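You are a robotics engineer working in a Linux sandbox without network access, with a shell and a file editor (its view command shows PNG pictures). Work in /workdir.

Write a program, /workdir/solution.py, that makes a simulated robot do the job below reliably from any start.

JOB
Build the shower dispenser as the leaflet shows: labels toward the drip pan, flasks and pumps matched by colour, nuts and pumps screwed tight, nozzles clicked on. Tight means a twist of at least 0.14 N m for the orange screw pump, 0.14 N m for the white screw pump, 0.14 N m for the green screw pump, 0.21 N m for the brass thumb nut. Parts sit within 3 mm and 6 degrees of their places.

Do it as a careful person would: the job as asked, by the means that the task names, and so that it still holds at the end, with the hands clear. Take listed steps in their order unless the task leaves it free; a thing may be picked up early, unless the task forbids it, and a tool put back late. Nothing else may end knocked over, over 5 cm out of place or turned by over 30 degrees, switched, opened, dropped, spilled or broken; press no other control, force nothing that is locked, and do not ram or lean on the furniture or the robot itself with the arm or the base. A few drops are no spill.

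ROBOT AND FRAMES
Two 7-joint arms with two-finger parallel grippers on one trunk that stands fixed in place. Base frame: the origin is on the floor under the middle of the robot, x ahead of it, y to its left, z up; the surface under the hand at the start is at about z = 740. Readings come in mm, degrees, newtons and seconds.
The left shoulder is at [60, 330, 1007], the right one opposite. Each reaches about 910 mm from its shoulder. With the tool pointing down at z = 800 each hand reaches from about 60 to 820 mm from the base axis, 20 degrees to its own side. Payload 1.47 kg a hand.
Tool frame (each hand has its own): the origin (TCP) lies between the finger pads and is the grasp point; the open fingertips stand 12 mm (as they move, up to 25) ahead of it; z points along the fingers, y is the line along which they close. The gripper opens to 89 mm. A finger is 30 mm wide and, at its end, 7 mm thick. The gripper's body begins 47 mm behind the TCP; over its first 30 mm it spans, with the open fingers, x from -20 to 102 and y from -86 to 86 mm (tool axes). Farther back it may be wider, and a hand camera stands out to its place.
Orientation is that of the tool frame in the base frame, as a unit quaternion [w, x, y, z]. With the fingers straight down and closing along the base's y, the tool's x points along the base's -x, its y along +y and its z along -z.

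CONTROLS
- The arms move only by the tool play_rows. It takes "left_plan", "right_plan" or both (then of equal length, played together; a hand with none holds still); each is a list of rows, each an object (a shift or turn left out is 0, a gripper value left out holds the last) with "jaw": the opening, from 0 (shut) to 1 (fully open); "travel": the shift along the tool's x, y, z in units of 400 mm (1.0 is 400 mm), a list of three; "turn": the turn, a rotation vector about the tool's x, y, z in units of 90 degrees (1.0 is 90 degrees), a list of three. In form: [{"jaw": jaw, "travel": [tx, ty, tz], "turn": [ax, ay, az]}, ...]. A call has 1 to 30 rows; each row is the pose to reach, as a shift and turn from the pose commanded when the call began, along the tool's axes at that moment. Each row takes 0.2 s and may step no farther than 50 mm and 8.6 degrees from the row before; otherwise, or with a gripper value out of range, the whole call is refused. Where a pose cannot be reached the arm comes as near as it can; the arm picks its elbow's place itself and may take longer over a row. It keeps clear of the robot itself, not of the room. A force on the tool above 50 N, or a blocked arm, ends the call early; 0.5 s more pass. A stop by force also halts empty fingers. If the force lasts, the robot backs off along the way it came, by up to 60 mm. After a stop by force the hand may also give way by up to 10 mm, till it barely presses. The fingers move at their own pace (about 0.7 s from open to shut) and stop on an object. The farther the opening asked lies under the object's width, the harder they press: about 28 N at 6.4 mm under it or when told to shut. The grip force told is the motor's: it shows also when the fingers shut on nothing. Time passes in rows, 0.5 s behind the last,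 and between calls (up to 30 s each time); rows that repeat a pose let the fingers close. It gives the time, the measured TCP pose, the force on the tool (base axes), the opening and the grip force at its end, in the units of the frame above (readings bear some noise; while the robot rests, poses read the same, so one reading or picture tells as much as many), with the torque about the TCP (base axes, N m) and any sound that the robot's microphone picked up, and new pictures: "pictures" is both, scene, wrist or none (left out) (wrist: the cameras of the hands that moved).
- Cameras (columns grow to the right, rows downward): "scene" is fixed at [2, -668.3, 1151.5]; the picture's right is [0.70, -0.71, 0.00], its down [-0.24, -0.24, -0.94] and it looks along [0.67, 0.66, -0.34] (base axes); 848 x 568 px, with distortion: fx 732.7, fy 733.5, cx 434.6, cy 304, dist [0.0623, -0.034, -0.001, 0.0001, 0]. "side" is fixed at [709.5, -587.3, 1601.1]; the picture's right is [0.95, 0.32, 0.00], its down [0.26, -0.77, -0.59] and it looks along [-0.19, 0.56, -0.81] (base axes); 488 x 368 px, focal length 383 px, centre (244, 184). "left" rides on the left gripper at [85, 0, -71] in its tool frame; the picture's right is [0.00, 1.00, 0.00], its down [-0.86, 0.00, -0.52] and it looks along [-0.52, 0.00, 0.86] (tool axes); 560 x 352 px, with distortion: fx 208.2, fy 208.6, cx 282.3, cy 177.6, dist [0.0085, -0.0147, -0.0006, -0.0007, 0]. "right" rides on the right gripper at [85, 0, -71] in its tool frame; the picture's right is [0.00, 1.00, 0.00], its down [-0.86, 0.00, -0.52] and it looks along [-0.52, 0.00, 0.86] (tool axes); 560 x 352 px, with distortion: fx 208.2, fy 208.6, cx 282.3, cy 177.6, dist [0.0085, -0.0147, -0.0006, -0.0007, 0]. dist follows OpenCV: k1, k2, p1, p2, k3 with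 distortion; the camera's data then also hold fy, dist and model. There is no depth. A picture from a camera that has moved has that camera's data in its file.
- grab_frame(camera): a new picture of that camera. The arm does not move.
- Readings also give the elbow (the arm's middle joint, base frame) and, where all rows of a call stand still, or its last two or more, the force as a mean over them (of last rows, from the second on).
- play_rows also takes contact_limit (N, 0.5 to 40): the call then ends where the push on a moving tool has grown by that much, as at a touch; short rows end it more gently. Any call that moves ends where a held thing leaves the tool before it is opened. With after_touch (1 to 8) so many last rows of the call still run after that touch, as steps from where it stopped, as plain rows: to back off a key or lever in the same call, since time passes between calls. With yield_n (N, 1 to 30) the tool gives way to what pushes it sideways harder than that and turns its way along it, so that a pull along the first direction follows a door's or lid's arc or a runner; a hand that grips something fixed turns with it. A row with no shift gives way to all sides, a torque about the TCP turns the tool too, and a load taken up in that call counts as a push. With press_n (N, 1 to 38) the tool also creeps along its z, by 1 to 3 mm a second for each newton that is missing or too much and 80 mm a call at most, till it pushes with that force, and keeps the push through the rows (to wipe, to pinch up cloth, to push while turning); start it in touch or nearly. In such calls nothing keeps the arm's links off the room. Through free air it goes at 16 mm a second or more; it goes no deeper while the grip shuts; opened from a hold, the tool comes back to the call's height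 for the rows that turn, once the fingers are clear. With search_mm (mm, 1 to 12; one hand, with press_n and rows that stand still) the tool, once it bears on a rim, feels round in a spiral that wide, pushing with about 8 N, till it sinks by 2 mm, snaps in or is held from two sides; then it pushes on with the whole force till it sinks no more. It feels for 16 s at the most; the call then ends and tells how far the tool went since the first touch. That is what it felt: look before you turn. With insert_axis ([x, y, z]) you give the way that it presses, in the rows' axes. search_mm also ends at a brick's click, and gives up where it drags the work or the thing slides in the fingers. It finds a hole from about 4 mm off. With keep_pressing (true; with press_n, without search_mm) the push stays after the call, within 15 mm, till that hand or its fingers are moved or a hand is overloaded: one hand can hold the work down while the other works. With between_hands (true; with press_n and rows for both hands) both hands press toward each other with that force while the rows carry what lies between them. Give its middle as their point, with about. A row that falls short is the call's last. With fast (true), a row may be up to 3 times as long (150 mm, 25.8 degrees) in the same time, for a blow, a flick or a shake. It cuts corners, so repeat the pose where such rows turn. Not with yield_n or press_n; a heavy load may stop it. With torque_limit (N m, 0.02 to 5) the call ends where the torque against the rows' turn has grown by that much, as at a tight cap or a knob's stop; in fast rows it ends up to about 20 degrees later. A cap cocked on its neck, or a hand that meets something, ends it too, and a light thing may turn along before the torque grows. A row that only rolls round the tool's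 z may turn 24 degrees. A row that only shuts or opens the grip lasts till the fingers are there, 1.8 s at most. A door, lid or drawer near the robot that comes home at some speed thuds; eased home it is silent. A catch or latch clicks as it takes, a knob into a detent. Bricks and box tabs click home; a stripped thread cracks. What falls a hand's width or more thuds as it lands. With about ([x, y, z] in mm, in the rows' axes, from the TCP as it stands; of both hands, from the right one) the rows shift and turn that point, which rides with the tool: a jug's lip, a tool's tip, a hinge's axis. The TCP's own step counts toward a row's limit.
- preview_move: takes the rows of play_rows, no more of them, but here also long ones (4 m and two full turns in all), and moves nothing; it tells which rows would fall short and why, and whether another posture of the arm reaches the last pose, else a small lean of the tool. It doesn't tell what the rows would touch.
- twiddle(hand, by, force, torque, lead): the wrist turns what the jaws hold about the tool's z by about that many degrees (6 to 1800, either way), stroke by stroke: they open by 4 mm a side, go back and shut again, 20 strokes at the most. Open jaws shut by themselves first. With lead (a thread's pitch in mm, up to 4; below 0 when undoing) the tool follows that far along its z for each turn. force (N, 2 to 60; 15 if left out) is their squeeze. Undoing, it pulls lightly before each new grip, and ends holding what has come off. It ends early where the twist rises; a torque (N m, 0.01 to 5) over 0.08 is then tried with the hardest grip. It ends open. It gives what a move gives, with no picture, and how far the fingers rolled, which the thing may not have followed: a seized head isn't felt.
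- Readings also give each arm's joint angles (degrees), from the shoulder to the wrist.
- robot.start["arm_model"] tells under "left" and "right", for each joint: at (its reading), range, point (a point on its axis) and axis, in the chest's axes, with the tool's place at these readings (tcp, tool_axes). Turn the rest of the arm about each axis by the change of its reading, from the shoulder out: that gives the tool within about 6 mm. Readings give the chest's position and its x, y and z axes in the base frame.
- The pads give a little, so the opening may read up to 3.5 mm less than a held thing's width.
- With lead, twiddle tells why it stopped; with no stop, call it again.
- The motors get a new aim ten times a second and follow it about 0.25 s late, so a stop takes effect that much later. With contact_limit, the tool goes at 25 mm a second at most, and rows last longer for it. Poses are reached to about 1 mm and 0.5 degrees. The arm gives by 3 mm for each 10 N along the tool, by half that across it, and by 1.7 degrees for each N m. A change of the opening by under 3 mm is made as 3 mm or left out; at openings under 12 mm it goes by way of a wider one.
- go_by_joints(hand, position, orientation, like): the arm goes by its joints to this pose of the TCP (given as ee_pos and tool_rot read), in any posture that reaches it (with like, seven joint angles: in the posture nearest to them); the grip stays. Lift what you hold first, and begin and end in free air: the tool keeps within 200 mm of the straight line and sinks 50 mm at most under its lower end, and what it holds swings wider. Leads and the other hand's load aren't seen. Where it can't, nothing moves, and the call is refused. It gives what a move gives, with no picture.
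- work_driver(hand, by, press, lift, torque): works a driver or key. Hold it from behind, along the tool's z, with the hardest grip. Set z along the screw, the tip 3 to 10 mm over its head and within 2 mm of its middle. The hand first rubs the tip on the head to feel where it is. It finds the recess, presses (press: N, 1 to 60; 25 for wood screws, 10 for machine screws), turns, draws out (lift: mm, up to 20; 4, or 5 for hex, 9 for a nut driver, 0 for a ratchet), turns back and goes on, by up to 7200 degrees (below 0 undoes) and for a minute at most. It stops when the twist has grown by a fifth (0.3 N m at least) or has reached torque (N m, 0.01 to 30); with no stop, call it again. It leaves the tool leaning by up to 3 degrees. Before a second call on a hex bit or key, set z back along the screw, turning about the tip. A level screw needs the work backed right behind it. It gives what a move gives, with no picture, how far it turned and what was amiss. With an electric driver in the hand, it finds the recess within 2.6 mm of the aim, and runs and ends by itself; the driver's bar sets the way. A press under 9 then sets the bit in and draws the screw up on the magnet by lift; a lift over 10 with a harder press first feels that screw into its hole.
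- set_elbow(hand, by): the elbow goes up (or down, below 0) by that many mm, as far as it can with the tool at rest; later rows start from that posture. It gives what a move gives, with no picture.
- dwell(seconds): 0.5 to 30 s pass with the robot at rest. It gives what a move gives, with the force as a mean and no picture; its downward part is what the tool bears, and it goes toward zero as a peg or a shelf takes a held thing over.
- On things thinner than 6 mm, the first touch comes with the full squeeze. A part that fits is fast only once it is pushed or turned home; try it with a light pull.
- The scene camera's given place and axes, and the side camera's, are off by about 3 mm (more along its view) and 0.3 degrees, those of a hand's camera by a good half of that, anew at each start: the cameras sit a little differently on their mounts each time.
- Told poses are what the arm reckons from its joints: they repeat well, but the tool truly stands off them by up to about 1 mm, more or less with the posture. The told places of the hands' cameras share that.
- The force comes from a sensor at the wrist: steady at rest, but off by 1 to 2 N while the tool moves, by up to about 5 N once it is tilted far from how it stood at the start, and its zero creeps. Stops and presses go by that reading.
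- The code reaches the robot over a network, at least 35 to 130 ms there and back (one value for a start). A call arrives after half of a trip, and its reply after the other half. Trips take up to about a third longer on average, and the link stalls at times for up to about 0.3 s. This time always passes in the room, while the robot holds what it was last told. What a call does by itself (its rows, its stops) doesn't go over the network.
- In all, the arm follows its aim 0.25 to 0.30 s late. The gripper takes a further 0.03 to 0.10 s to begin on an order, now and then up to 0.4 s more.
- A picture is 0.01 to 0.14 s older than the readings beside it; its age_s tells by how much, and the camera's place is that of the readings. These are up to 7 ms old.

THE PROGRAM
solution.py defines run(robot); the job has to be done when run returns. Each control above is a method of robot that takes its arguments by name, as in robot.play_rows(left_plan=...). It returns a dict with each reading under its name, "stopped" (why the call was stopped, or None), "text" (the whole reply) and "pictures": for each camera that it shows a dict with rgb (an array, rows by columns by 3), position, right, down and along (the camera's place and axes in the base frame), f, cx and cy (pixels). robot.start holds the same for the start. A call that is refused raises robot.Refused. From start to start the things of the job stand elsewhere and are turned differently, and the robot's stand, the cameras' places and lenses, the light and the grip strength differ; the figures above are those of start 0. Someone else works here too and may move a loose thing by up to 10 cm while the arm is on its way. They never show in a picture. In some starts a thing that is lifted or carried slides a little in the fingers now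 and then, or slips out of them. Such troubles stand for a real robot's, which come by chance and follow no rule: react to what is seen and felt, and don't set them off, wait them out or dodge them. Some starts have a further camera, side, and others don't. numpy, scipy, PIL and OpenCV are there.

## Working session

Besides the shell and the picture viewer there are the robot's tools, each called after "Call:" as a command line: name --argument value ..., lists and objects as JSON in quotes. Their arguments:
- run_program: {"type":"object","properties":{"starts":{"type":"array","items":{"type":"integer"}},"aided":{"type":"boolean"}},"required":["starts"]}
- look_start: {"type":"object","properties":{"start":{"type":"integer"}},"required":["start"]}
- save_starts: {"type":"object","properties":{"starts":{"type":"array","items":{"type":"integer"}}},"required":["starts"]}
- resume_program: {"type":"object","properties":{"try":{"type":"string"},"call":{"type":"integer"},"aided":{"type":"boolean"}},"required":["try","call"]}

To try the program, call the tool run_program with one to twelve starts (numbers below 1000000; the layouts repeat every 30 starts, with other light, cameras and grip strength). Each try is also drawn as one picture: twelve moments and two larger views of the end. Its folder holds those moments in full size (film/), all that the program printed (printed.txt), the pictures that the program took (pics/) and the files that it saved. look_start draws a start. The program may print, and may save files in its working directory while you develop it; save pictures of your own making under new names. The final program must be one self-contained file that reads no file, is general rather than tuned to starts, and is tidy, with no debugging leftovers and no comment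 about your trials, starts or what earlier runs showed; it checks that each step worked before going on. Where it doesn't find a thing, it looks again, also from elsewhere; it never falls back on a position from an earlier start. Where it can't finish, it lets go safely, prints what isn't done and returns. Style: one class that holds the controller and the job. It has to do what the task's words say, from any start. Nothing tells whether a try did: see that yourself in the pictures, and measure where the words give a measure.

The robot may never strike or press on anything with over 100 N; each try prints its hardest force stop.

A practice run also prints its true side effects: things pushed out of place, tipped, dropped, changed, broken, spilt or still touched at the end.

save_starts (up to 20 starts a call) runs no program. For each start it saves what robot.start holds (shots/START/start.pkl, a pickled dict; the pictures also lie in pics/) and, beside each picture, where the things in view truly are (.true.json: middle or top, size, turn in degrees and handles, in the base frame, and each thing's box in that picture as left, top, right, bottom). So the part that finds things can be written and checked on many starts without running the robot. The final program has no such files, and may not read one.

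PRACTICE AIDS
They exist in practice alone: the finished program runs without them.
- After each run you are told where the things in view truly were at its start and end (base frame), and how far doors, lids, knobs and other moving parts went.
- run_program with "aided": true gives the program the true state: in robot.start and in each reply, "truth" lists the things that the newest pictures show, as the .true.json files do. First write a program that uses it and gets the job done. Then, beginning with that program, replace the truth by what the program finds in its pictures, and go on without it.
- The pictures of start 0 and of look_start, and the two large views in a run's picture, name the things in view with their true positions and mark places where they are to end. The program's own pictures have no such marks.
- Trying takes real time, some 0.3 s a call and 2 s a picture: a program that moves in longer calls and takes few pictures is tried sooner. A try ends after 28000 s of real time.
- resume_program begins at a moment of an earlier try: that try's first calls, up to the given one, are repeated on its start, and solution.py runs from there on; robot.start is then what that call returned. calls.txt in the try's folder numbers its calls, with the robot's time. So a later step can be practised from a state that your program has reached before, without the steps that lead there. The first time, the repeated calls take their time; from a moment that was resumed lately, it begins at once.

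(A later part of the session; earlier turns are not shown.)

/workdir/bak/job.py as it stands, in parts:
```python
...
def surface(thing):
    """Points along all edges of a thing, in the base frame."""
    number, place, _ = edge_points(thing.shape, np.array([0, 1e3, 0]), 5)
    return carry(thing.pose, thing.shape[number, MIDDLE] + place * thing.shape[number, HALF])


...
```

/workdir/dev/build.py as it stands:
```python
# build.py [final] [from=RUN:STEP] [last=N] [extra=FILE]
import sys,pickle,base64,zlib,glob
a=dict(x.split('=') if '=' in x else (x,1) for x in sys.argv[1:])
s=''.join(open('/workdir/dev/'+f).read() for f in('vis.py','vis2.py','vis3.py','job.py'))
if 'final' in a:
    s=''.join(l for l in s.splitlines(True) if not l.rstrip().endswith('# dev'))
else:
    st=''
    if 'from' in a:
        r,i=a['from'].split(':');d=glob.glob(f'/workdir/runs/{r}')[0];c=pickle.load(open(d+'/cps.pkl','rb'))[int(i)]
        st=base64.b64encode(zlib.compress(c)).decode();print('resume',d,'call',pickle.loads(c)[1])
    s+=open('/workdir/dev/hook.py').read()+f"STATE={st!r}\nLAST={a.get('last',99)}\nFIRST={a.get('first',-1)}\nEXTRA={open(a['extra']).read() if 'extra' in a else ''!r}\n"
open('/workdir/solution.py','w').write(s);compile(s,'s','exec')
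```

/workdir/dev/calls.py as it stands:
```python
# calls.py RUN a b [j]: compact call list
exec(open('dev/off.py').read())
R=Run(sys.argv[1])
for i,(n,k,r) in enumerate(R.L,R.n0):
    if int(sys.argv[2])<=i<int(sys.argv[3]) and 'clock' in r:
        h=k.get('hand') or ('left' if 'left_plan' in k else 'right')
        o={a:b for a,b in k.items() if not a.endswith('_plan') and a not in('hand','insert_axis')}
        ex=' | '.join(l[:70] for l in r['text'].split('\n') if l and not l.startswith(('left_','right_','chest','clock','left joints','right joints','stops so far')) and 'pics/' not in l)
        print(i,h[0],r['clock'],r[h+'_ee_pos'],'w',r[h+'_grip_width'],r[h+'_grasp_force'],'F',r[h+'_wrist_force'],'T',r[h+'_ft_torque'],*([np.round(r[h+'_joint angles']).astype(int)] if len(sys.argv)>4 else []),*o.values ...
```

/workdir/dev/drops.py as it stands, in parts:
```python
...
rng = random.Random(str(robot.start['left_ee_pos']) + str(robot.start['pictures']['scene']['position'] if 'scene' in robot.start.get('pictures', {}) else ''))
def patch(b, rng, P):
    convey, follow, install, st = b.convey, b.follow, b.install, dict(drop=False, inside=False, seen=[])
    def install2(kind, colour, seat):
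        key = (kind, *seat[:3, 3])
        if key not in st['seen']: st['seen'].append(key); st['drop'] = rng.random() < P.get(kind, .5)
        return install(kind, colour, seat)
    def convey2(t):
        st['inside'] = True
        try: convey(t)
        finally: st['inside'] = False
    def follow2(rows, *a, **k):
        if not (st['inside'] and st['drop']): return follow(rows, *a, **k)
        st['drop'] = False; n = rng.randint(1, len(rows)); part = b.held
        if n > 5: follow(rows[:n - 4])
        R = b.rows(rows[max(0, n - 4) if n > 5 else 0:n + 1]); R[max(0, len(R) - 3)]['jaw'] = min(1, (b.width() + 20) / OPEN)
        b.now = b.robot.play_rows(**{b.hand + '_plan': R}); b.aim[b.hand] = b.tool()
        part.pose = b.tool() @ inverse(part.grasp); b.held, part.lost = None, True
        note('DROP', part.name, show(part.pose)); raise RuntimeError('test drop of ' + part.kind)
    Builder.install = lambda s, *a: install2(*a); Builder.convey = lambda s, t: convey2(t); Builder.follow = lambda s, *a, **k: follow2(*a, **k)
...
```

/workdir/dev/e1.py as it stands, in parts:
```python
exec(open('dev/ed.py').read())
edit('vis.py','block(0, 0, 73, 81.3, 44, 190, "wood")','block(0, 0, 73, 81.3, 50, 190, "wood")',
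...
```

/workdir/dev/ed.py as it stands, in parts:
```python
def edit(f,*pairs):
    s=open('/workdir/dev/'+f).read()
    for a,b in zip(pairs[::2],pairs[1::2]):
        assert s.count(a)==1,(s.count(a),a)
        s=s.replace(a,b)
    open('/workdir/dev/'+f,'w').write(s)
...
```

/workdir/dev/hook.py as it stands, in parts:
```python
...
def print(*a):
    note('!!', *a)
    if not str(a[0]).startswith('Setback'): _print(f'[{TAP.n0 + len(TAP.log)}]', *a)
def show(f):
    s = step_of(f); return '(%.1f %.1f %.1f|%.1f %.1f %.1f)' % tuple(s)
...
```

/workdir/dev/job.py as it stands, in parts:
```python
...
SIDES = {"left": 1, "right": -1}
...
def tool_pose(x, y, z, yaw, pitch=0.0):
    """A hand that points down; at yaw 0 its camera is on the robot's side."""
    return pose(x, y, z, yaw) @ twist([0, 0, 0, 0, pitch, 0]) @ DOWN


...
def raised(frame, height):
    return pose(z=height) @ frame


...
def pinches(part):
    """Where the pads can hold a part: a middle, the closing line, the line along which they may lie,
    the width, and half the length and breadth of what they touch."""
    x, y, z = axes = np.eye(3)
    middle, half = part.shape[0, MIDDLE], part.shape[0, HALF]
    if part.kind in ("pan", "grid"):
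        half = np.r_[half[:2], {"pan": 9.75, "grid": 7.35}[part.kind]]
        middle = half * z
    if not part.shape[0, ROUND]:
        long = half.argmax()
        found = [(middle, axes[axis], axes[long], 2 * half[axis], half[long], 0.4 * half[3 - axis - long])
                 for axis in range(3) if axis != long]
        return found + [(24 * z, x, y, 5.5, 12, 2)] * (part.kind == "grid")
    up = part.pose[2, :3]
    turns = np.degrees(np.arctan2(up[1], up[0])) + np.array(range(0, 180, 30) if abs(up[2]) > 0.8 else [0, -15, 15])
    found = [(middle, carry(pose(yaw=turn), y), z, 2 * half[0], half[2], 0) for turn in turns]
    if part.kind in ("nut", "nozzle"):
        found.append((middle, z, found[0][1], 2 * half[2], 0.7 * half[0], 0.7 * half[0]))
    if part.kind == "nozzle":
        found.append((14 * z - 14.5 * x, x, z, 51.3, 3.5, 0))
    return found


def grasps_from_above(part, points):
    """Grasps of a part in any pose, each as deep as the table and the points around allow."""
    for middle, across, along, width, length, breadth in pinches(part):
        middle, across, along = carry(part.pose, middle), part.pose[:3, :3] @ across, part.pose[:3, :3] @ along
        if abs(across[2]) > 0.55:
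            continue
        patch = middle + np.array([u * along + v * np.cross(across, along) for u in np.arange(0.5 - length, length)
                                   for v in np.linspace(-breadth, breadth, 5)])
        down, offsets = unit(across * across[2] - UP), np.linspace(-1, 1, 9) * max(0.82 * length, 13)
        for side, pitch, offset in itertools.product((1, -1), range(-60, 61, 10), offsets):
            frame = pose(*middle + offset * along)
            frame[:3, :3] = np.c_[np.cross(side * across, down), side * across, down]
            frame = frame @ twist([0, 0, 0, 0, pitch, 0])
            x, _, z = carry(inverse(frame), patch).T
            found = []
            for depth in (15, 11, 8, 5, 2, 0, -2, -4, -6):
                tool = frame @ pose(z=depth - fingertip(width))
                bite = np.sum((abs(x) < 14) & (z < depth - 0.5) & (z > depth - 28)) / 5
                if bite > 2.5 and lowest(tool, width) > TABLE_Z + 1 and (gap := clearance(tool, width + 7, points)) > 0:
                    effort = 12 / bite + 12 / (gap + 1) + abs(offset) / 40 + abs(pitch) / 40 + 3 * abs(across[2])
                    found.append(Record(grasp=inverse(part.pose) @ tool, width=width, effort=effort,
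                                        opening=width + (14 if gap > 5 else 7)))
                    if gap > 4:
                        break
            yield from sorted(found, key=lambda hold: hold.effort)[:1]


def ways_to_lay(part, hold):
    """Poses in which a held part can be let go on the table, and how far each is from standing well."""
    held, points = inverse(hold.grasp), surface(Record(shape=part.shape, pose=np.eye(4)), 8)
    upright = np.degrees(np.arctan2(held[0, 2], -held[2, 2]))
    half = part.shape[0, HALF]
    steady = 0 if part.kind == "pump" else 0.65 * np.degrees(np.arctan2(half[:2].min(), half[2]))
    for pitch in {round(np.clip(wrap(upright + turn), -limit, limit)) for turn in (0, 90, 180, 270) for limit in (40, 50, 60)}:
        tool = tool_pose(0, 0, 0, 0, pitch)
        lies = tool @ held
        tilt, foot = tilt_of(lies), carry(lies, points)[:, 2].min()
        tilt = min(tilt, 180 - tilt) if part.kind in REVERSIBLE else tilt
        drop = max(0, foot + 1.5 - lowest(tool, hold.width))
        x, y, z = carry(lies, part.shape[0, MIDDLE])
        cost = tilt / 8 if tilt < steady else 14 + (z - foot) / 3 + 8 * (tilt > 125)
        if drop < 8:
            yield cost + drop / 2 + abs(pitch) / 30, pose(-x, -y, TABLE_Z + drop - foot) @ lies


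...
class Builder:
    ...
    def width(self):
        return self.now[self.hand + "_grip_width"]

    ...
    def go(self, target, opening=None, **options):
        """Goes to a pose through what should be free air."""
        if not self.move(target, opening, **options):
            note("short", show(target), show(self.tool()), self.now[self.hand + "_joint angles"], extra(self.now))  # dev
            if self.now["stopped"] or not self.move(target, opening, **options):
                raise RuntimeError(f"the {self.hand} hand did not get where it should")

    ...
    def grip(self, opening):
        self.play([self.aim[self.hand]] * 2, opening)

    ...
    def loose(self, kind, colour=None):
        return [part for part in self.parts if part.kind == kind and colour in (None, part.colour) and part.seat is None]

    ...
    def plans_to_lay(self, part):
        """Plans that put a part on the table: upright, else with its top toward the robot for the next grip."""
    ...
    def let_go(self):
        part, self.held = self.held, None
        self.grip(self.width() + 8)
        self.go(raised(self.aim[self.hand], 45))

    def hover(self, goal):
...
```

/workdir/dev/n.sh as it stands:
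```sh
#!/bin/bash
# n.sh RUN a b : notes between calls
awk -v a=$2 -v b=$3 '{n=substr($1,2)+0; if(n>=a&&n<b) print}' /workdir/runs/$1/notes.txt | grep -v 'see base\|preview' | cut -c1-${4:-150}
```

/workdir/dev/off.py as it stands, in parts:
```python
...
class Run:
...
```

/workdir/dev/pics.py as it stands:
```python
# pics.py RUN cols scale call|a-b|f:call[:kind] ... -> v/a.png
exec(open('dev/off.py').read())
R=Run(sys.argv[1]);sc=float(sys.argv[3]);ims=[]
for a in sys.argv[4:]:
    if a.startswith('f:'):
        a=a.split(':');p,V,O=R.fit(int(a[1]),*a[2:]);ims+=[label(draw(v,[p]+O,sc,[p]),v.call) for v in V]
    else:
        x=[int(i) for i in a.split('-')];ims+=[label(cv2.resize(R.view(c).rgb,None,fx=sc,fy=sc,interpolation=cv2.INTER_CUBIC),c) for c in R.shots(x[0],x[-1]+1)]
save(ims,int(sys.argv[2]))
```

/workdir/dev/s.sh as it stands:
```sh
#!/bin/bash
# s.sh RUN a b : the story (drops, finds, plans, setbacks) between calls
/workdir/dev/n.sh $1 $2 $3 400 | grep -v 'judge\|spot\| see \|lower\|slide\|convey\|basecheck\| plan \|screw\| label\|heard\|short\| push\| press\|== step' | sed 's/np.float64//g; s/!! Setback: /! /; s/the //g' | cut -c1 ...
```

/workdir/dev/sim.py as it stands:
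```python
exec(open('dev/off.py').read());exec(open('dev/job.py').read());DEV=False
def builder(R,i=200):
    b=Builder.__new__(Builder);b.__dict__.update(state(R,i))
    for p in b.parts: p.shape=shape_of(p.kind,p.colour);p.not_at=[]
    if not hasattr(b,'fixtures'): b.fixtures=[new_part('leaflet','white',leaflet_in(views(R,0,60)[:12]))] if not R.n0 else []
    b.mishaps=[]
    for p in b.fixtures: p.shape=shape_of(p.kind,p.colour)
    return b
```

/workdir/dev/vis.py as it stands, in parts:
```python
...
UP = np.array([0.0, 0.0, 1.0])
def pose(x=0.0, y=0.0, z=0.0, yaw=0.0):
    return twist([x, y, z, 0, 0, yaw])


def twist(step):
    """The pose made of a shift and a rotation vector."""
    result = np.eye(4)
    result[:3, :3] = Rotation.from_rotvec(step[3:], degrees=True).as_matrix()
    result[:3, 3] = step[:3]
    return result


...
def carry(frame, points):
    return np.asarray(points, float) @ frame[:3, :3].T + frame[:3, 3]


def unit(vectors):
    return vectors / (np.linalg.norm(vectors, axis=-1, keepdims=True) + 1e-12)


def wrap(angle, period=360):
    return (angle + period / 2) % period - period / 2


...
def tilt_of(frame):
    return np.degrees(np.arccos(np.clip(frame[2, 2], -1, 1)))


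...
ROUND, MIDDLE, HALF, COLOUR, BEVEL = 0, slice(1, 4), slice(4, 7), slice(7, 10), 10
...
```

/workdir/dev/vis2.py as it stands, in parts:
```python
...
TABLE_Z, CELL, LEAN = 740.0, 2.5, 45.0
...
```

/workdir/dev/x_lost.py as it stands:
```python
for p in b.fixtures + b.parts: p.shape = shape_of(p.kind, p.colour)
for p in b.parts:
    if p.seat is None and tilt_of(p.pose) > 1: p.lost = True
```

View /workdir/v/a.png

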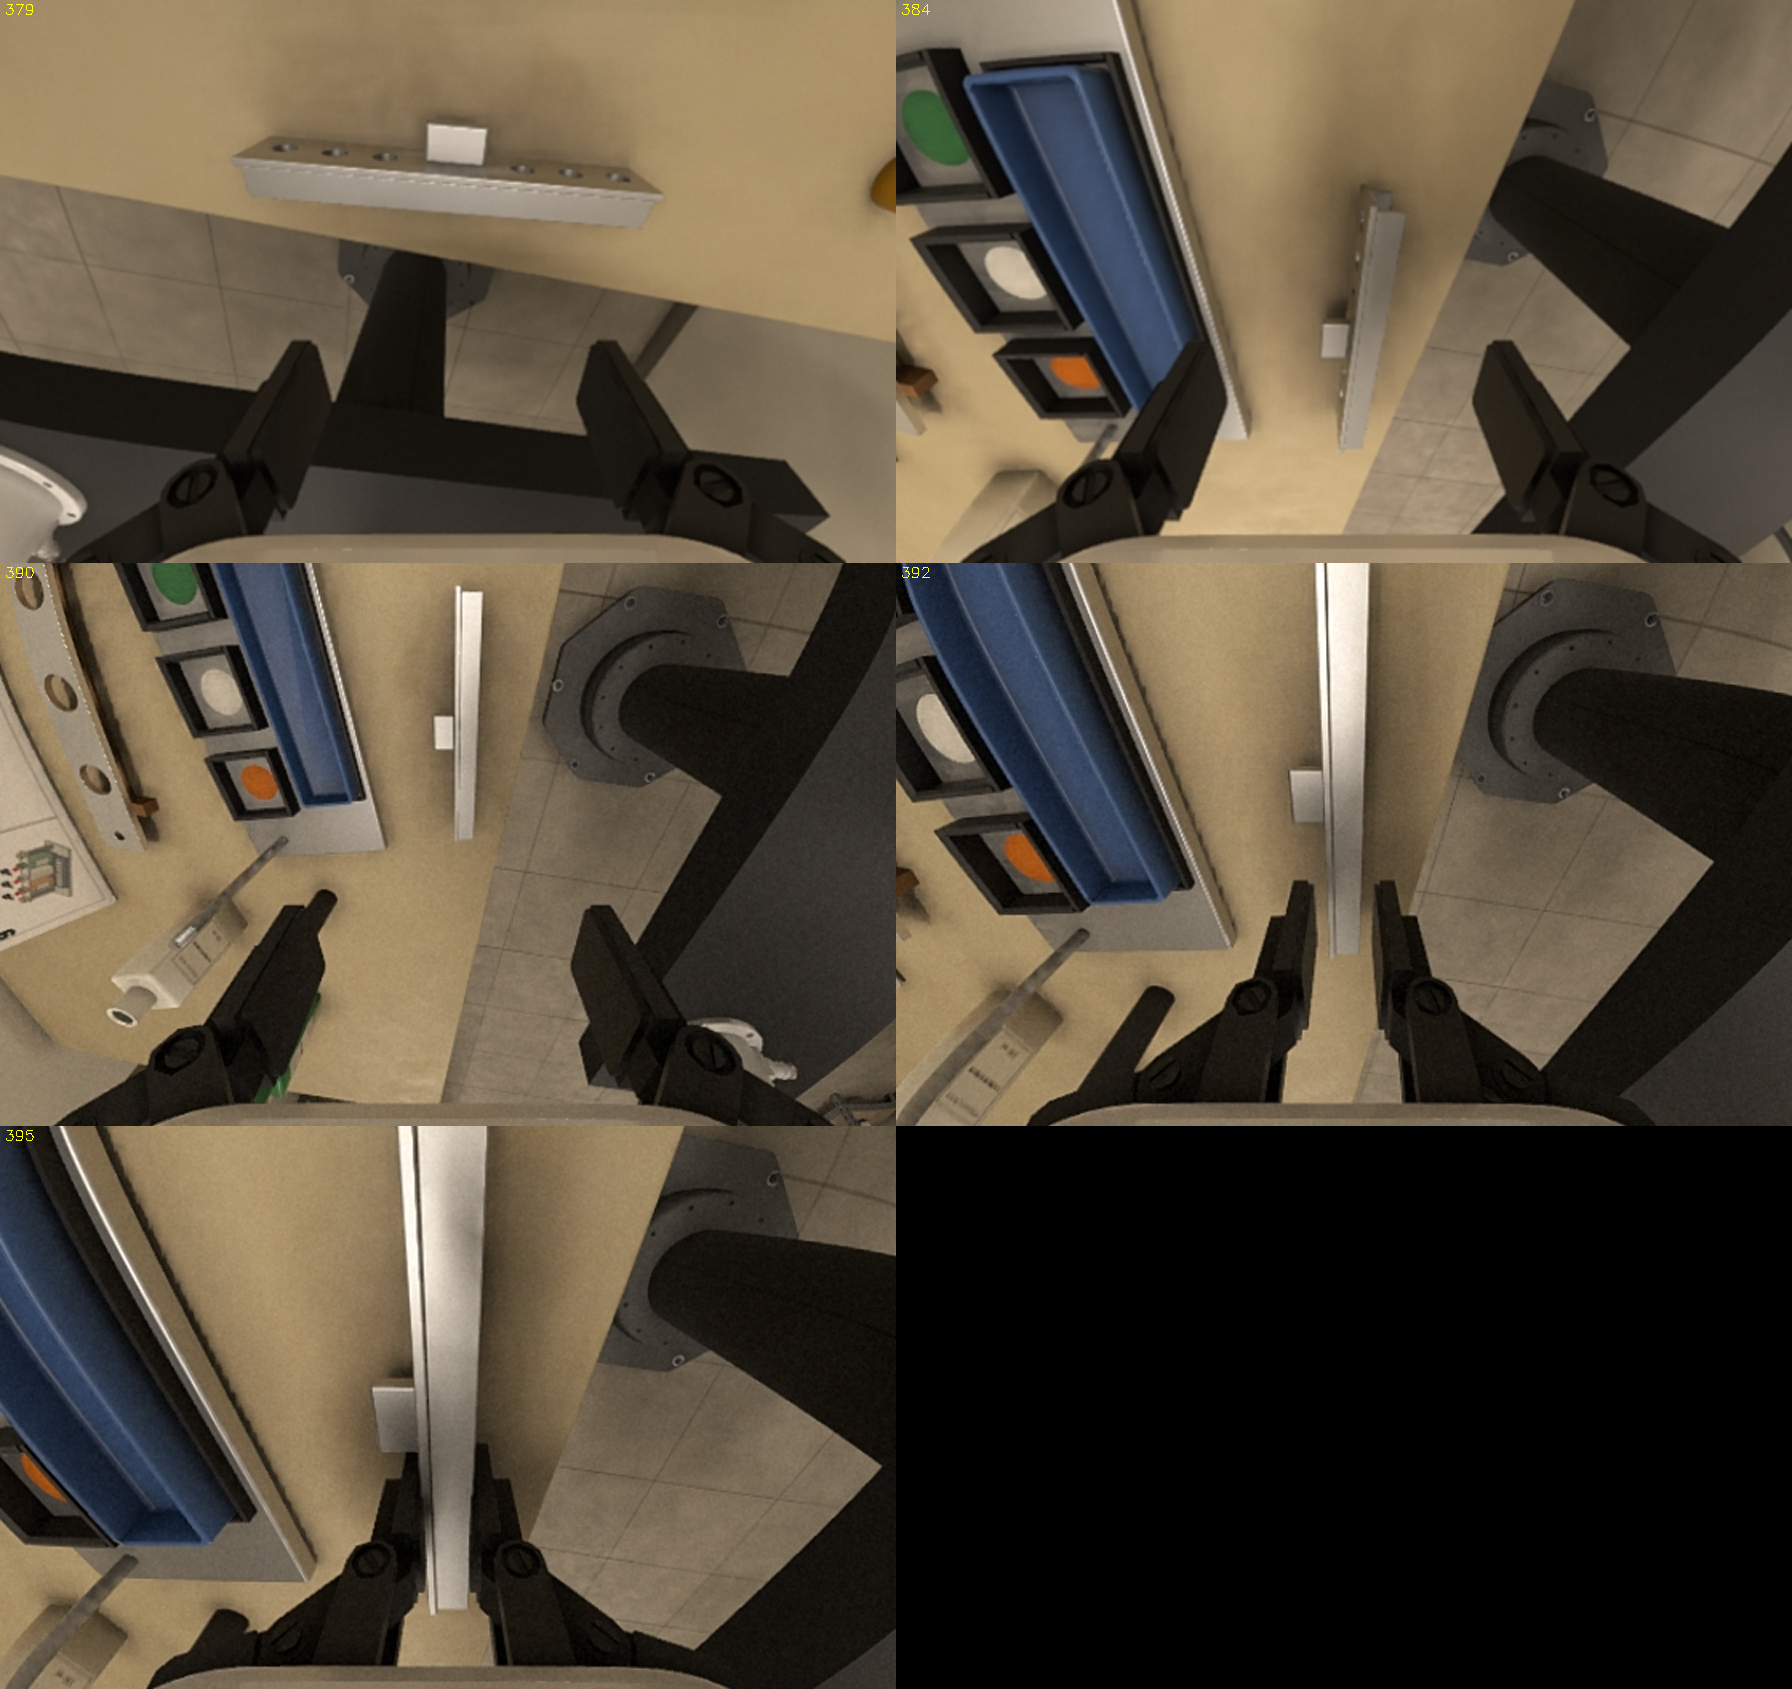

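```bash
cd /workdir && cat > dev/q.py <<'EOF'
exec(open('dev/ed.py').read())
edit('dev/job.py',
'''        return found + [(24 * z, x, y, 5.5, 12, 2)] * (part.kind == "grid")''',
'''        return found + [(24 * z, x, y, 5.5, 12, 2), (23 * z, y, z, 24, 7, 2.5)] * (part.kind == "grid")''',
'''        if abs(across[2]) > 0.55:''','''        if abs(across[2]) > 0.75:''',
'''    for pitch in {round(np.clip(wrap(upright + turn), -limit, limit)) for turn in (0, 90, 180, 270) for limit in (40, 50, 60)}:
        tool = tool_pose(0, 0, 0, 0, pitch)
''','''    pitches = {round(np.clip(wrap(upright + turn), -limit, limit)) for turn in (0, 90, 180, 270) for limit in (40, 50, 60)}
    for pitch, roll in itertools.product(pitches, (0, -50, 50) if part.kind in ("pan", "grid", "yoke") else [0]):
        tool = twist([0, 0, 0, roll, 0, 0]) @ tool_pose(0, 0, 0, 0, pitch)
''',
'''            yield cost + drop / 2 + abs(pitch) / 30,''','''            yield cost + drop / 2 + np.hypot(pitch, roll) / 30,''',
'''        part, self.held = self.held, None
        self.grip(self.width() + 8)
        self.go(raised(self.aim[self.hand], 45))
''','''        """Opens the fingers a little and draws them up along their pads."""
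        self.held, across = None, self.tool()[:3, 1]
        self.grip(self.width() + 8)
        self.go(pose(*45 * unit(UP - across * across[2])) @ self.aim[self.hand])
''')
EOF
cat dev/ed.py; python3 dev/q.py && cat > dev/q.py <<'EOF'
exec(open('dev/sim.py').read());note=lambda *a:None
R=Run('021_start44')
for kind,i,rolls in(('grid',1,(-85,85,135,-135)),('pan',0,(90,180,40))):
  for roll in rolls:
    b=builder(R,i);p=b.loose(kind)[0];pts=surface(Record(shape=p.shape,pose=np.eye(4)),4)
    P=pose(440,20,0,10)@twist([0,0,0,0,roll,0]);p.pose=raised(P,TABLE_Z-carry(P,pts)[:,2].min());t=time.time()
    Q=b.plans_to_lay(p);print(kind,roll,len(Q),round(time.time()-t))
    for q in Q[:3]: print('  ',round(q.effort,1),q.hand,q.width,'tilt',round(tilt_of(q.goal)),'hand',round(180-tilt_of(p.pose@q.grasp)),round(180-tilt_of(q.goal@q.grasp)),show(q.goal))
EOF
OMP_NUM_THREADS=1 python3 dev/q.py
```

```text
def edit(f,*pairs):
    s=open('/workdir/dev/'+f).read()
    for a,b in zip(pairs[::2],pairs[1::2]):
        assert s.count(a)==1,(s.count(a),a)
        s=s.replace(a,b)
    open('/workdir/dev/'+f,'w').write(s)
def between(f,a,b,new):
    s=open('/workdir/dev/'+f).read();assert s.count(a)==1,(s.count(a),a);i=s.index(a);j=s.index(b,i) if b else len(s)
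    open('/workdir/dev/'+f,'w').write(s[:i]+new+s[j:])Traceback (most recent call last):
  File "/workdir/dev/q.py", line 2, in <module>
    edit('dev/job.py',
    ~~~~^^^^^^^^^^^^^^
    '''        return found + [(24 * z, x, y, 5.5, 12, 2)] * (part.kind == "grid")''',
    ^^^^^^^^^^^^^^^^^^^^^^^^^^^^^^^^^^^^^^^^^^^^^^^^^^^^^^^^^^^^^^^^^^^^^^^^^^^^^^^^^^
    ...<15 lines>...
            self.go(pose(*45 * unit(UP - across * across[2])) @ self.aim[self.hand])
            ^^^^^^^^^^^^^^^^^^^^^^^^^^^^^^^^^^^^^^^^^^^^^^^^^^^^^^^^^^^^^^^^^^^^^^^^
    ''')
    ^^^^
  File "<string>", line 2, in edit
FileNotFoundError: [Errno 2] No such file or directory: '/workdir/dev/dev/job.py'
Traceback (most recent call last):
  File "/workdir/dev/q.py", line 2, in <module>
    edit('dev/job.py',
    ~~~~^^^^^^^^^^^^^^
  File "<string>", line 2, in edit
FileNotFoundError: [Errno 2] No such file or directory: '/workdir/dev/dev/job.py'
```

```bash
cd /workdir && sed -i "s#edit('dev/job.py'#edit('job.py'#" dev/q.py && python3 dev/q.py && cat > dev/q.py <<'EOF'
exec(open('dev/sim.py').read());note=lambda *a:None
R=Run('021_start44')
for kind,i,rolls in(('grid',1,(-85,85,135,-135)),('pan',0,(90,180,40))):
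  for roll in rolls:
    b=builder(R,i);p=b.loose(kind)[0];pts=surface(Record(shape=p.shape,pose=np.eye(4)),4)
    P=pose(440,20,0,10)@twist([0,0,0,0,roll,0]);p.pose=raised(P,TABLE_Z-carry(P,pts)[:,2].min());t=time.time()
    Q=b.plans_to_lay(p);print(kind,roll,len(Q),round(time.time()-t))
    for q in Q[:3]: print('  ',round(q.effort,1),q.hand,q.width,'tilt',round(tilt_of(q.goal)),'hand',round(180-tilt_of(p.pose@q.grasp)),round(180-tilt_of(q.goal@q.grasp)),show(q.goal))
EOF
OMP_NUM_THREADS=1 python3 dev/q.py
```

```text
grid -85 16 30
   10.3 left 24 tilt 0 hand 30 55 (450.0 450.0 740.0|0.0 0.0 180.0)
   10.6 left 24 tilt 5 hand 20 60 (448.8 450.0 741.3|7.9 -0.0 179.8)
   10.7 left 24 tilt 15 hand 20 50 (423.5 -25.0 743.9|-0.0 -15.0 -0.0)
grid 85 16 31
   15.5 left 14.7 tilt 40 hand 5 53 (457.4 370.6 767.1|-17.2 36.1 8.6)
   15.6 left 14.7 tilt 40 hand 21 61 (445.6 257.6 788.3|34.6 20.0 -0.0)
   15.7 left 14.7 tilt 40 hand 11 51 (456.2 375.0 767.1|-7.3 39.5 -20.1)
grid 135 0 3
grid -135 16 29
   17.0 left 14.7 tilt 40 hand 52 53 (457.6 454.4 759.2|14.1 -37.6 18.2)
   17.2 left 14.7 tilt 40 hand 48 50 (457.6 454.4 760.8|14.7 -37.3 16.3)
   17.7 left 14.7 tilt 40 hand 52 61 (484.4 457.6 790.5|-4.3 -49.5 123.6)
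pan 90 16 39
   14.6 right 19.5 tilt 40 hand 40 61 (465.0 223.8 796.2|-39.9 3.5 9.6)
   14.8 right 19.5 tilt 40 hand 0 50 (480.0 298.8 753.5|-31.3 31.3 86.0)
   15.0 left 19.5 tilt 40 hand 0 50 (464.0 250.6 753.5|10.5 39.1 -28.8)
pan 180 16 28
   35.4 left 42.0 tilt 180 hand 0 0 (450.0 400.0 759.5|-0.0 -180.0 0.0)
   35.7 right 42.0 tilt 180 hand 0 0 (420.0 200.0 759.5|-0.0 -180.0 0.0)
   35.9 left 42.0 tilt 180 hand 10 10 (450.0 400.0 759.5|-0.0 -180.0 0.0)
pan 40 0 0
```

```bash
cd /workdir && cat > dev/q2.py <<'EOF'
exec(open('dev/ed.py').read())
edit('job.py',
'''        x, y, z = carry(lies, part.shape[0, MIDDLE])
        cost = tilt / 8 if tilt < steady else 14 + (z - foot) / 3 + 8 * (tilt > 125)
''','''        x, y, z = carry(lies, middle)
        cost = (z - foot) / 3 + (tilt / 10 - middle[2] / 3 if tilt < steady else 14 + 8 * (tilt > 125))
''',
'''    half = part.shape[0, HALF]
    steady''','''    middle, half = part.shape[0, MIDDLE], part.shape[0, HALF]
    steady''')
EOF
python3 dev/q2.py; OMP_NUM_THREADS=1 python3 dev/q.py; echo 'ATTEMPTS=5' >> dev/x_lost.py; python3 dev/build.py from=022_start48:200 first=1 last=2 extra=dev/x_lost.py
```

```text
grid -85 16 30
   10.3 left 24 tilt 0 hand 30 55 (450.0 450.0 740.0|0.0 0.0 180.0)
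   10.9 left 24 tilt 5 hand 20 60 (448.8 450.0 741.3|7.9 -0.0 179.8)
   11.0 left 24 tilt 0 hand 50 35 (420.0 -25.0 740.0|-0.0 -0.0 -180.0)
grid 85 16 46
   20.7 left 14.7 tilt 40 hand 50 61 (441.2 300.0 758.4|3.5 39.9 9.6)
   21.3 left 14.7 tilt 40 hand 30 61 (472.4 229.4 758.4|13.7 37.8 -19.2)
   22.0 right 14.7 tilt 40 hand 30 61 (472.4 245.6 758.4|-13.7 37.8 19.2)
grid 135 0 3
grid -135 16 32
   21.3 left 14.7 tilt 40 hand 52 53 (457.6 454.4 759.2|14.1 -37.6 18.2)
   22.1 left 14.7 tilt 40 hand 48 50 (457.6 454.4 760.8|14.7 -37.3 16.3)
   23.0 left 14.7 tilt 40 hand 48 57 (484.4 267.4 760.8|-17.0 -39.2 -69.8)
pan 90 16 53
   18.2 right 19.5 tilt 40 hand 0 50 (480.0 298.8 753.5|-31.3 31.3 86.0)
   18.4 left 19.5 tilt 40 hand 0 50 (464.0 250.6 753.5|10.5 39.1 -28.8)
   18.6 right 19.5 tilt 40 hand 10 51 (448.8 275.0 753.5|0.0 40.0 -0.0)
pan 180 16 28
   35.4 left 42.0 tilt 180 hand 0 0 (450.0 400.0 759.5|-0.0 -180.0 0.0)
   35.7 right 42.0 tilt 180 hand 0 0 (420.0 200.0 759.5|-0.0 -180.0 0.0)
   35.9 left 42.0 tilt 180 hand 10 10 (450.0 400.0 759.5|-0.0 -180.0 0.0)
pan 40 0 0
resume /workdir/runs/022_start48 call 351
```

Call:
resume_program --try "022_start48" --call 351

```text
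start 48: the program ran to its end; ended at 1295 s after 121 calls; force stops 0; side effects: none; picture: runs/028_start48/film.png
truly, at the start (base frame, mm): dispenser base middle [565.0, -20.0, 809.0], turned -76.0 degrees; square shampoo flask middle [617.0, 440.0, 803.0], turned -91.0 degrees; square conditioner flask middle [654.0, 222.0, 803.0], turned -70.0 degrees; square body wash flask middle [576.0, 360.0, 803.0], turned -94.0 degrees; yoke plate middle [715.0, 0.0, 759.0], turned -90.0 degrees; post sleeve middle [535.0, 177.0, 793.0], turned -102.0 degrees; post sleeve middle [585.0, 280.0, 793.0], turned -85.0 degrees; blue drip pan middle [495.0, 310.0, 750.0], turned -95.0 degrees; drip grid middle [428.0, 73.0, 755.0], turned -88.0 degrees; orange screw pump middle [670.0, -300.0, 803.0], turned -90.0 degrees; black nozzle middle [532.0, -236.0, 749.0], turned -108.0 degrees; white screw pump middle [670.0, -360.0, 803.0], turned -90.0 degrees; black nozzle middle [553.0, -304.0, 749.0], turned -86.0 degrees; green screw pump middle [670.0, -240.0, 803.0], turned -90.0 degrees; black nozzle middle [517.0, -361.0, 749.0], turned -60.0 degrees; brass thumb nut middle [458.0, -224.0, 750.0], turned -107.0 degrees
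truly, at the end (base frame, mm): dispenser base middle [565.0, -20.0, 809.0], turned -76.0 degrees; square shampoo flask middle [617.0, 440.0, 803.0], turned -91.0 degrees; square conditioner flask middle [654.0, 222.0, 803.0], turned -70.0 degrees; square body wash flask middle [576.0, 360.0, 803.0], turned -94.0 degrees; yoke plate middle [715.0, 0.0, 759.0], turned -90.0 degrees; post sleeve middle [535.0, 177.0, 793.0], turned -102.0 degrees; post sleeve middle [585.0, 280.0, 793.0], turned -85.0 degrees; blue drip pan middle [533.0, -28.0, 762.0], turned -76.0 degrees; drip grid middle [533.0, -30.0, 771.0], turned -76.0 degrees; orange screw pump middle [670.0, -300.0, 803.0], turned -90.0 degrees; black nozzle middle [532.0, -236.0, 749.0], turned -108.0 degrees; white screw pump middle [670.0, -360.0, 803.0], turned -90.0 degrees; black nozzle middle [553.0, -304.0, 749.0], turned -86.0 degrees; green screw pump middle [670.0, -240.0, 803.0], turned -90.0 degrees; black nozzle middle [517.0, -361.0, 749.0], turned -60.0 degrees; brass thumb nut middle [458.0, -224.0, 750.0], turned -107.0 degrees
```

```bash
cd /workdir && sh dev/s.sh 028_start48 351 480 | head -40
```

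```text
[385] found grid (408.2 -11.6 756.6|-118.1 -6.9 -128.6) 85 [421.71  -9.95 757.82] 0.65
[385] holds 261
[386] lay (435.0 275.0 740.0|-0.2 -0.0 -180.0) 0 tilts 40 45
[395]  grip 24.0 (0.2 0.1 0.1|-0.0 0.1 0.1)
[441] found grid (435.1 272.9 740.0|0.0 0.0 179.8) 0 [435.12 272.95 753.7 ] 0.74
[454]  grip 6.0 (0.4 0.2 0.3|0.2 0.2 0.1)
```

```bash
cd /workdir && ls runs/028_start48 runs/021_start44 | head -40; bash dev/n.sh 028_start48 441 480 200 | grep -v judge | head -40
```

```text
runs/021_start44:
calls.txt
cps.pkl
film
film.png
log.pkl
notes.txt
pics
printed.txt
solution.py

runs/028_start48:
calls.txt
cps.pkl
film
film.png
log.pkl
notes.txt
pics
printed.txt
solution.py
[441] found the grid (435.1 272.9 740.0|0.0 0.0 179.8) 0 [435.12 272.95 753.7 ] 0.74
[442] plan ('left', 0, 270) 5.0
[450]  see grid 1 (0.3 -0.0 0.0|0.0 0.0 -0.1) q0.95 s1.00
[452]  see grid 1 (-0.6 -0.1 0.0|0.0 0.0 0.0) q0.68 s1.00
[454]  grip 6.0 (0.4 0.2 0.3|0.2 0.2 0.1)
[456]  convey [ 30  50  80  99 102 102]
[458]  slide [-0.1  0.2  0.1] 0.74 0.74
[459]  basecheck 0.89
[463]  slide [-0.2  0.3  0.2] 0.85 0.84
[463]  lower [-0.3  1.3  0.6  0.  -0.2 -0.1] [-1.5, 0.6, 5.0]
[472]  see grid 3 (-0.1 1.3 0.6|-0.1 -0.5 -0.0) q0.91 s1.00
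```

```bash
cd /workdir && sh dev/s.sh 022_start49 560 720 150 | head -30; bash dev/n.sh 022_start49 0 2000 100 | grep "== step"; python3 dev/calls.py 022_start49 674 682 | cut -c1-200
```

```text
[572] found nut (599.9 21.5 879.7|0.0 0.0 -46.3) 0 [599.9   21.48 889.73] 0.61
[585]  grip 28.1 (-0.7 1.1 -0.6|-0.1 0.3 -0.0)
[609]  grip 27.7 (-0.3 -0.1 -0.5|-0.1 -0.1 0.0)
[638]  grip 28.1 (0.8 -0.2 0.0|0.1 0.2 0.0)
[642] DROP nut (553.7 -173.6 897.2|0.2 -0.3 16.2)
[642] ! test drop of nut.
[678] found nut (449.4 -228.5 740.0|0.0 0.0 40.2) 0 [ 449.36 -228.48  750.  ] 0.74
[692]  grip 27.7 (-0.3 -0.0 0.4|-0.2 -0.1 0.1)
[51] == step 0 pan blue t=116.3 cpu=34
[81] == step 1 grid steel t=182.0 cpu=42
[155] == step 2 flask orange t=366.4 cpu=101
[336] == step 3 flask white t=767.8 cpu=204
[362] == step 4 flask green t=816.4 cpu=210
[396] == step 5 sleeve black t=880.1 cpu=218
[421] == step 6 sleeve black t=924.7 cpu=223
[447] == step 7 yoke steel t=972.7 cpu=228
[535] == step 8 nut brass t=1147.8 cpu=263
[626] == step 9 nut brass t=1528.1 cpu=296
674 r 1621.5 [473.7, -253.9, 927.5] w 88.6 0.1 F [0.0, -0.2, -0.2] T [0.03, -0.02, -0.01] 
675 r 1623.7 [440.2, -262.4, 927.8] w 88.6 0.1 F [0.3, -0.2, -0.2] T [0.04, 0.04, -0.01] 
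676 r 1628.6 [440.2, -262.3, 819.7] w 88.6 0.0 F [0.3, -0.3, 0.0] T [0.05, 0.04, -0.01] 8 
677 r 1629.6 [440.3, -262.3, 819.9] w 88.6 0.0 F [0.2, -0.4, 0.2] T [0.07, 0.02, -0.01] wrist 
679 r 1636.6 [440.7, -262.1, 928.5] w 88.6 0.1 F [0.2, 0.1, 0.0] T [0.0, 0.01, -0.01] 
680 r 1640.4 [518.4, -99.8, 934.1] w 88.6 0.1 F [0.6, -0.1, 0.3] T [0.02, 0.07, -0.01] 
681 r 1642.6 [556.4, -18.8, 938.0] w 88.6 0.1 F [0.2, -0.4, 0.3] T [0.06, 0.03, -0.01] 
```

```bash
cd /workdir && python3 - <<'EOF'
d=open('dev/drops.py').read()
d=d[:d.rindex('patch(b, rng')]
open('dev/drops_core.py','w').write(d)
open('dev/x_nut.py','w').write(d+'''robot.n0=678; b.hand='right'; b.aim={h:b.tool(h) for h in SIDES}; b.sighted_by=None
n=b.loose('nut')[0]; n.pose=pose(449,-228,740); n.lost=True
ATTEMPTS=8
patch(b, rng, dict(nut=0, pump=1, nozzle=0))
''')
EOF
python3 dev/build.py from=022_start49:9 last=13 extra=dev/x_nut.py
```

```text
resume /workdir/runs/022_start49 call 626
```

Call:
resume_program --try "022_start49" --call 678

```text
start 49: the program ran to its end; ended at 5030 s after 1264 calls; force stops 0; side effects: none; picture: runs/029_start49/film.png
truly, at the start (base frame, mm): dispenser base middle [564.0, -39.0, 809.0], turned -102.0 degrees; square shampoo flask middle [714.0, 414.0, 803.0], turned -110.0 degrees; square conditioner flask middle [668.0, 187.0, 803.0], turned -98.0 degrees; square body wash flask middle [635.0, 356.0, 803.0], turned -116.0 degrees; yoke plate middle [715.0, 0.0, 759.0], turned -90.0 degrees; post sleeve middle [577.0, 184.0, 793.0], turned -104.0 degrees; post sleeve middle [683.0, 249.0, 793.0], turned -98.0 degrees; blue drip pan middle [492.0, 320.0, 750.0], turned -97.0 degrees; drip grid middle [411.0, -13.0, 755.0], turned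 -94.0 degrees; orange screw pump middle [670.0, -300.0, 803.0], turned -90.0 degrees; black nozzle middle [575.0, -255.0, 749.0], turned -105.0 degrees; white screw pump middle [670.0, -360.0, 803.0], turned -90.0 degrees; black nozzle middle [498.0, -224.0, 749.0], turned -87.0 degrees; green screw pump middle [670.0, -240.0, 803.0], turned -90.0 degrees; black nozzle middle [581.0, -309.0, 749.0], turned -81.0 degrees; brass thumb nut middle [424.0, -258.0, 750.0], turned -64.0 degrees
truly, at the end (base frame, mm): dispenser base middle [563.0, -39.0, 809.0], turned -102.0 degrees; square shampoo flask middle [606.0, 21.0, 815.0], turned -101.0 degrees; square conditioner flask middle [591.0, -45.0, 815.0], turned -101.0 degrees; square body wash flask middle [577.0, -112.0, 815.0], turned -101.0 degrees; yoke plate middle [592.0, -45.0, 861.0], turned -102.0 degrees; post sleeve middle [566.0, -165.0, 805.0], turned -71.0 degrees; post sleeve middle [618.0, 74.0, 805.0], turned -65.0 degrees; blue drip pan middle [531.0, -31.0, 762.0], turned -102.0 degrees; drip grid middle [532.0, -33.0, 771.0], turned -102.0 degrees; orange screw pump middle [606.0, 21.0, 848.0], turned 46.0 degrees; black nozzle middle [575.0, -255.0, 749.0], turned -105.0 degrees; white screw pump middle [591.0, -45.0, 848.0], turned 177.0 degrees; black nozzle middle [506.0, -396.0, 749.0], turned -88.0 degrees; green screw pump middle [577.0, -112.0, 848.0], turned -60.0 degrees; black nozzle middle [581.0, -309.0, 749.0], turned -81.0 degrees; brass thumb nut middle [565.0, -164.0, 874.0], turned -139.0 degrees
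```

```bash
cd /workdir && sh dev/s.sh 029_start49 678 1300 150 | head -70; bash dev/n.sh 029_start49 0 2000 100 | grep "== step"
```

```text
[714] found nut (449.3 -228.5 761.0|160.7 -79.1 -0.6) 179 [ 449.14 -228.64  750.97] 0.68
[805] found nozzle (520.6 -395.4 740.0|0.0 0.0 2.4) 0 [ 520.62 -395.36  749.  ] 0.64
[805] holds 1043
[806] lay (469.4 267.5 762.0|-99.8 104.9 82.1) 120 tilts 20 40
[814]  grip 27.4 (0.1 0.5 0.0|-0.1 0.1 0.0)
[822] SLIP from (449.8 -228.0 760.9|160.7 -79.1 -0.6) at (469.2 267.9 780.5|-99.7 105.4 82.1) to (469.4 267.5 760.0|-99.8 104.9 82.1) stopped in row 1
[822] ! nut slipped out of fingers.
[853] found nut (477.6 240.6 740.0|0.0 0.0 42.7) 0 [477.58 240.57 750.  ] 0.67
[857] aside (465.0 225.0 740.0|0.0 0.0 0.0)
[861] ! nut is not where it was.
[896] found nut (429.4 196.7 740.0|0.0 0.0 42.9) 0 [429.36 196.69 750.  ] 0.71
[911]  grip 27.7 (0.1 -0.1 -0.0|0.1 0.2 -0.2)
[933]  grip 28.1 (-0.3 -0.6 -0.4|-0.2 -0.1 -0.2)
[958]  grip 32.0 (0.7 -0.1 -0.0|0.1 -0.0 0.1)
[962] DROP orange pump (652.3 -205.9 947.7|-0.1 -0.2 9.6)
[962] ! test drop of pump.
[992] found orange pump (615.3 -173.4 757.1|-10.2 99.2 74.6) 90 [ 620.51 -166.02  757.07] 0.63
[992] holds 0
[993] shove (615.3 -173.4 757.1|-10.2 99.2 74.6) by [18.39 12.07  0.  ] from (555.8 -226.5 783.1|-152.7 -45.6 -55.6) 40
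[1033] found orange pump (621.7 -178.4 757.2|-94.6 -48.6 -94.6) 90 [ 626.9  -171.12  757.14] 0.64
[1033] ! orange pump had to be moved first.
[1033] holds 0
[1034] shove (621.7 -178.4 757.2|-94.6 -48.6 -94.6) by [18.39 12.07  0.  ] from (581.5 -210.3 783.3|-129.6 -79.8 -47.2) 40
[1074] found orange pump (637.0 -188.5 757.7|-87.4 28.3 -28.0) 91 [ 642.25 -181.18  757.58] 0.67
[1074] ! orange pump had to be moved first.
[1074] holds 1
[1075] lay (519.0 225.0 755.8|-69.0 -69.0 69.5) 90 tilts 20 19
[1083]  grip 31.7 (0.1 -0.4 0.2|0.3 -0.0 -0.1)
[1131] found orange pump (519.1 215.6 756.1|-68.9 -69.1 69.6) 90 [510.13 215.53 756.14] 0.71
[1131] ! orange pump had to be moved first.
[1131] holds 554
[1144]  grip 31.3 (-0.3 0.0 -0.0|-0.0 -0.3 0.1)
[1169]  grip 32.0 (0.5 0.1 -0.6|-0.1 -0.1 0.1)
[1194]  grip 31.7 (0.8 -0.5 0.5|0.1 -0.1 0.3)
[1198] DROP white pump (602.0 -82.4 966.4|-0.1 -0.3 29.4)
[1198] ! test drop of pump.
[1231] found white pump (635.5 -93.1 757.2|-69.1 -69.3 -69.2) 90 [635.51 -84.09 757.23] 0.53
[1231] holds 0
[1232] shove (635.6 -93.2 757.2|-69.2 -69.3 -69.3) by [14.63 16.43  0.  ] from (640.6 -113.7 797.1|-57.3 -150.5 -10.1) 20
[1269] found white pump (635.7 -93.5 756.8|-88.6 21.2 21.4) 90 [635.67 -84.54 756.78] 0.6
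[1269] ! white pump had to be moved first.
[1269] holds 0
[1270] shove (635.7 -93.5 756.8|-88.6 21.2 21.4) by [21.94 24.65  0.  ] from (639.8 -114.9 796.5|-159.5 60.7 28.1) 20
[678] == step 9 nut brass t=1629.6 cpu=1
[951] == step 10 pump orange t=2363.2 cpu=82
[1181] == step 11 pump white t=2967.1 cpu=249
[1851] == step 12 pump green t=4807.8 cpu=1383
```

```bash
cd /workdir && sh dev/s.sh 029_start49 1300 2000 170 | grep -v "had to be"| head -90; python3 dev/calls.py 029_start49 819 824 | cut -c1-200; bash dev/n.sh 029_start49 814 823 200
```

```text
[1309] found white pump (635.6 -93.7 757.3|-69.3 -69.6 -69.0) 90 [635.56 -84.7  757.28] 0.53
[1309] holds 0
[1310] shove (635.6 -93.7 757.3|-69.3 -69.6 -69.0) by [  4.46 -76.87   0.  ] from (650.4 -66.6 797.7|-72.4 -134.2 -19.4) 30
[1347] found white pump (635.7 -93.4 757.1|-85.0 34.9 34.9) 90 [635.73 -84.42 757.15] 0.58
[1347] holds 0
[1348] shove (635.7 -93.4 757.1|-85.0 34.9 34.9) by [  5.1  -87.85   0.  ] from (657.6 -59.1 795.5|-172.3 40.9 15.1) 10
[1388] found white pump (635.7 -93.5 756.9|-69.4 -69.7 -68.9) 90 [635.67 -84.48 756.84] 0.53
[1388] holds 0
[1389] shove (635.7 -93.5 756.9|-69.4 -69.7 -68.9) by [36.77 24.17  0.  ] from (634.3 -117.8 797.2|-72.4 -134.2 -19.4) 30
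[1427] found white pump (635.8 -93.6 757.0|0.2 -128.2 -126.2) 91 [635.74 -84.6  756.82] 0.57
[1427] holds 0
[1428] shove (635.8 -93.6 757.0|0.2 -128.2 -126.2) by [  3.18 -54.91   0.  ] from (649.6 -49.9 783.1|-142.1 76.6 38.1) 30
[1462] found white pump (626.7 -121.8 756.9|12.0 119.7 122.7) 89 [ 628.54 -112.97  757.14] 0.57
[1462] holds 0
[1463] shove (626.7 -121.8 756.9|12.0 119.7 122.7) by [29.26 32.86  0.  ] from (632.7 -143.3 796.8|-159.5 60.7 28.1) 20
[1500] found white pump (626.4 -122.8 756.5|-61.5 -87.1 -100.4) 88 [ 628.23 -113.98  756.72] 0.55
[1500] holds 0
[1501] shove (626.4 -122.8 756.5|-61.5 -87.1 -100.4) by [29.26 32.86  0.  ] from (632.3 -144.5 796.3|-57.3 -150.5 -10.1) 20
[1539] found white pump (626.8 -122.5 756.6|-85.6 21.0 3.4) 88 [ 628.58 -113.69  756.86] 0.57
[1539] holds 0
[1540] shove (626.8 -122.5 756.6|-85.6 21.0 3.4) by [ 17.29 -52.21   0.  ] from (657.5 -92.1 768.7|175.5 28.3 -15.4) 10
[1579] found white pump (625.4 -127.5 756.9|54.8 106.1 121.2) 89 [ 630.49 -120.07  757.06] 0.5
[1579] holds 0
[1580] shove (625.4 -127.5 756.9|54.8 106.1 121.2) by [21.94 24.65  0.  ] from (574.2 -210.2 783.0|-91.8 112.8 33.4) 40
[1619] found white pump (625.0 -125.1 758.0|-98.6 -48.9 -93.6) 93 [ 630.45 -117.93  757.48] 0.43
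[1619] holds 0
[1620] shove (625.0 -125.1 758.0|-98.6 -48.9 -93.6) by [-11.14 -53.86   0.  ] from (653.4 -101.7 795.4|-177.4 18.1 15.5) 10
[1660] found white pump (624.9 -125.2 757.6|-100.2 -38.6 -86.2) 93 [ 630.31 -118.07  757.12] 0.43
[1660] holds 0
[1661] shove (624.9 -125.2 757.6|-100.2 -38.6 -86.2) by [36.57 41.08  0.  ] from (632.5 -150.7 795.0|-177.4 18.1 15.5) 10
[1701] found white pump (625.0 -125.1 757.5|-99.0 -49.2 -93.2) 93 [ 630.46 -117.92  756.95] 0.41
[1701] holds 0
[1703] shove (625.0 -125.1 757.5|-99.0 -49.2 -93.2) by [ 24.65 -21.94   0.  ] from (639.5 -85.8 782.3|-159.5 60.7 28.1) 20
[1744] found white pump (655.3 -153.0 757.6|-98.8 -62.6 -114.2) 90 [ 661.79 -146.78  757.53] 0.64
[1744] holds 17
[1745] lay (502.8 250.0 762.8|21.6 -118.7 -12.4) 120 tilts 10 40
[1752]  grip 31.7 (-0.1 0.4 -0.2|0.1 0.0 0.2)
[1801] found white pump (518.8 239.0 756.3|69.8 -68.2 -68.5) 90 [509.83 238.82 756.38] 0.62
[1801] holds 505
[1816]  grip 31.3 (-0.2 -0.2 -0.0|-0.1 0.2 -0.2)
[1839]  grip 32.0 (-0.1 -0.0 0.1|-0.1 -0.0 -0.3)
[1858]  grip 32.0 (0.0 0.1 0.4|0.0 0.0 0.0)
[1861] DROP green pump (635.4 -192.5 913.2|-0.1 -0.1 12.4)
[1861] ! test drop of pump.
[1894] found green pump (670.4 -239.9 821.9|0.0 0.0 173.5) 0 [ 670.44 -239.93  830.89] 0.52
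[1907]  grip 31.7 (-0.2 -0.1 0.4|0.0 0.1 0.2)
[1930]  grip 31.7 (0.1 -0.2 -0.1|0.1 -0.0 -0.2)
819 r 1940.2 [470.8, 263.0, 805.3] w 27.4 27.7 F [1.0, 0.4, -0.3] T [-0.07, 0.09, 0.1] 
820 r 1941.2 [471.5, 263.7, 796.0] w 26.3 0.0 F [1.1, 0.2, 0.7] T [-0.04, 0.08, 0.09] 6 
821 r 1942.0 [471.6, 263.7, 790.1] w 0.0 22.1 F [0.9, 0.5, 0.7] T [-0.08, 0.08, 0.1] 4 stopped in row 1 (right hand): the held thing left the tool; the comma
[814]  grip 27.4 (0.1 0.5 0.0|-0.1 0.1 0.0)
[816]  convey [28 30 31 33 33 34 34 34 34]
[819]  slide [-0.2  0.3  0.1] 0.74 0.74
[822] SLIP from (449.8 -228.0 760.9|160.7 -79.1 -0.6) at (469.2 267.9 780.5|-99.7 105.4 82.1) to (469.4 267.5 760.0|-99.8 104.9 82.1) stopped in row 1 (right hand): the held thing left the tool; the c
[822] !! Setback: the nut slipped out of the fingers.
```

```bash
cd /workdir && python3 dev/pics.py 029_start49 3 1.1 1215-1231 1260-1269
```

```text
(no output)
```

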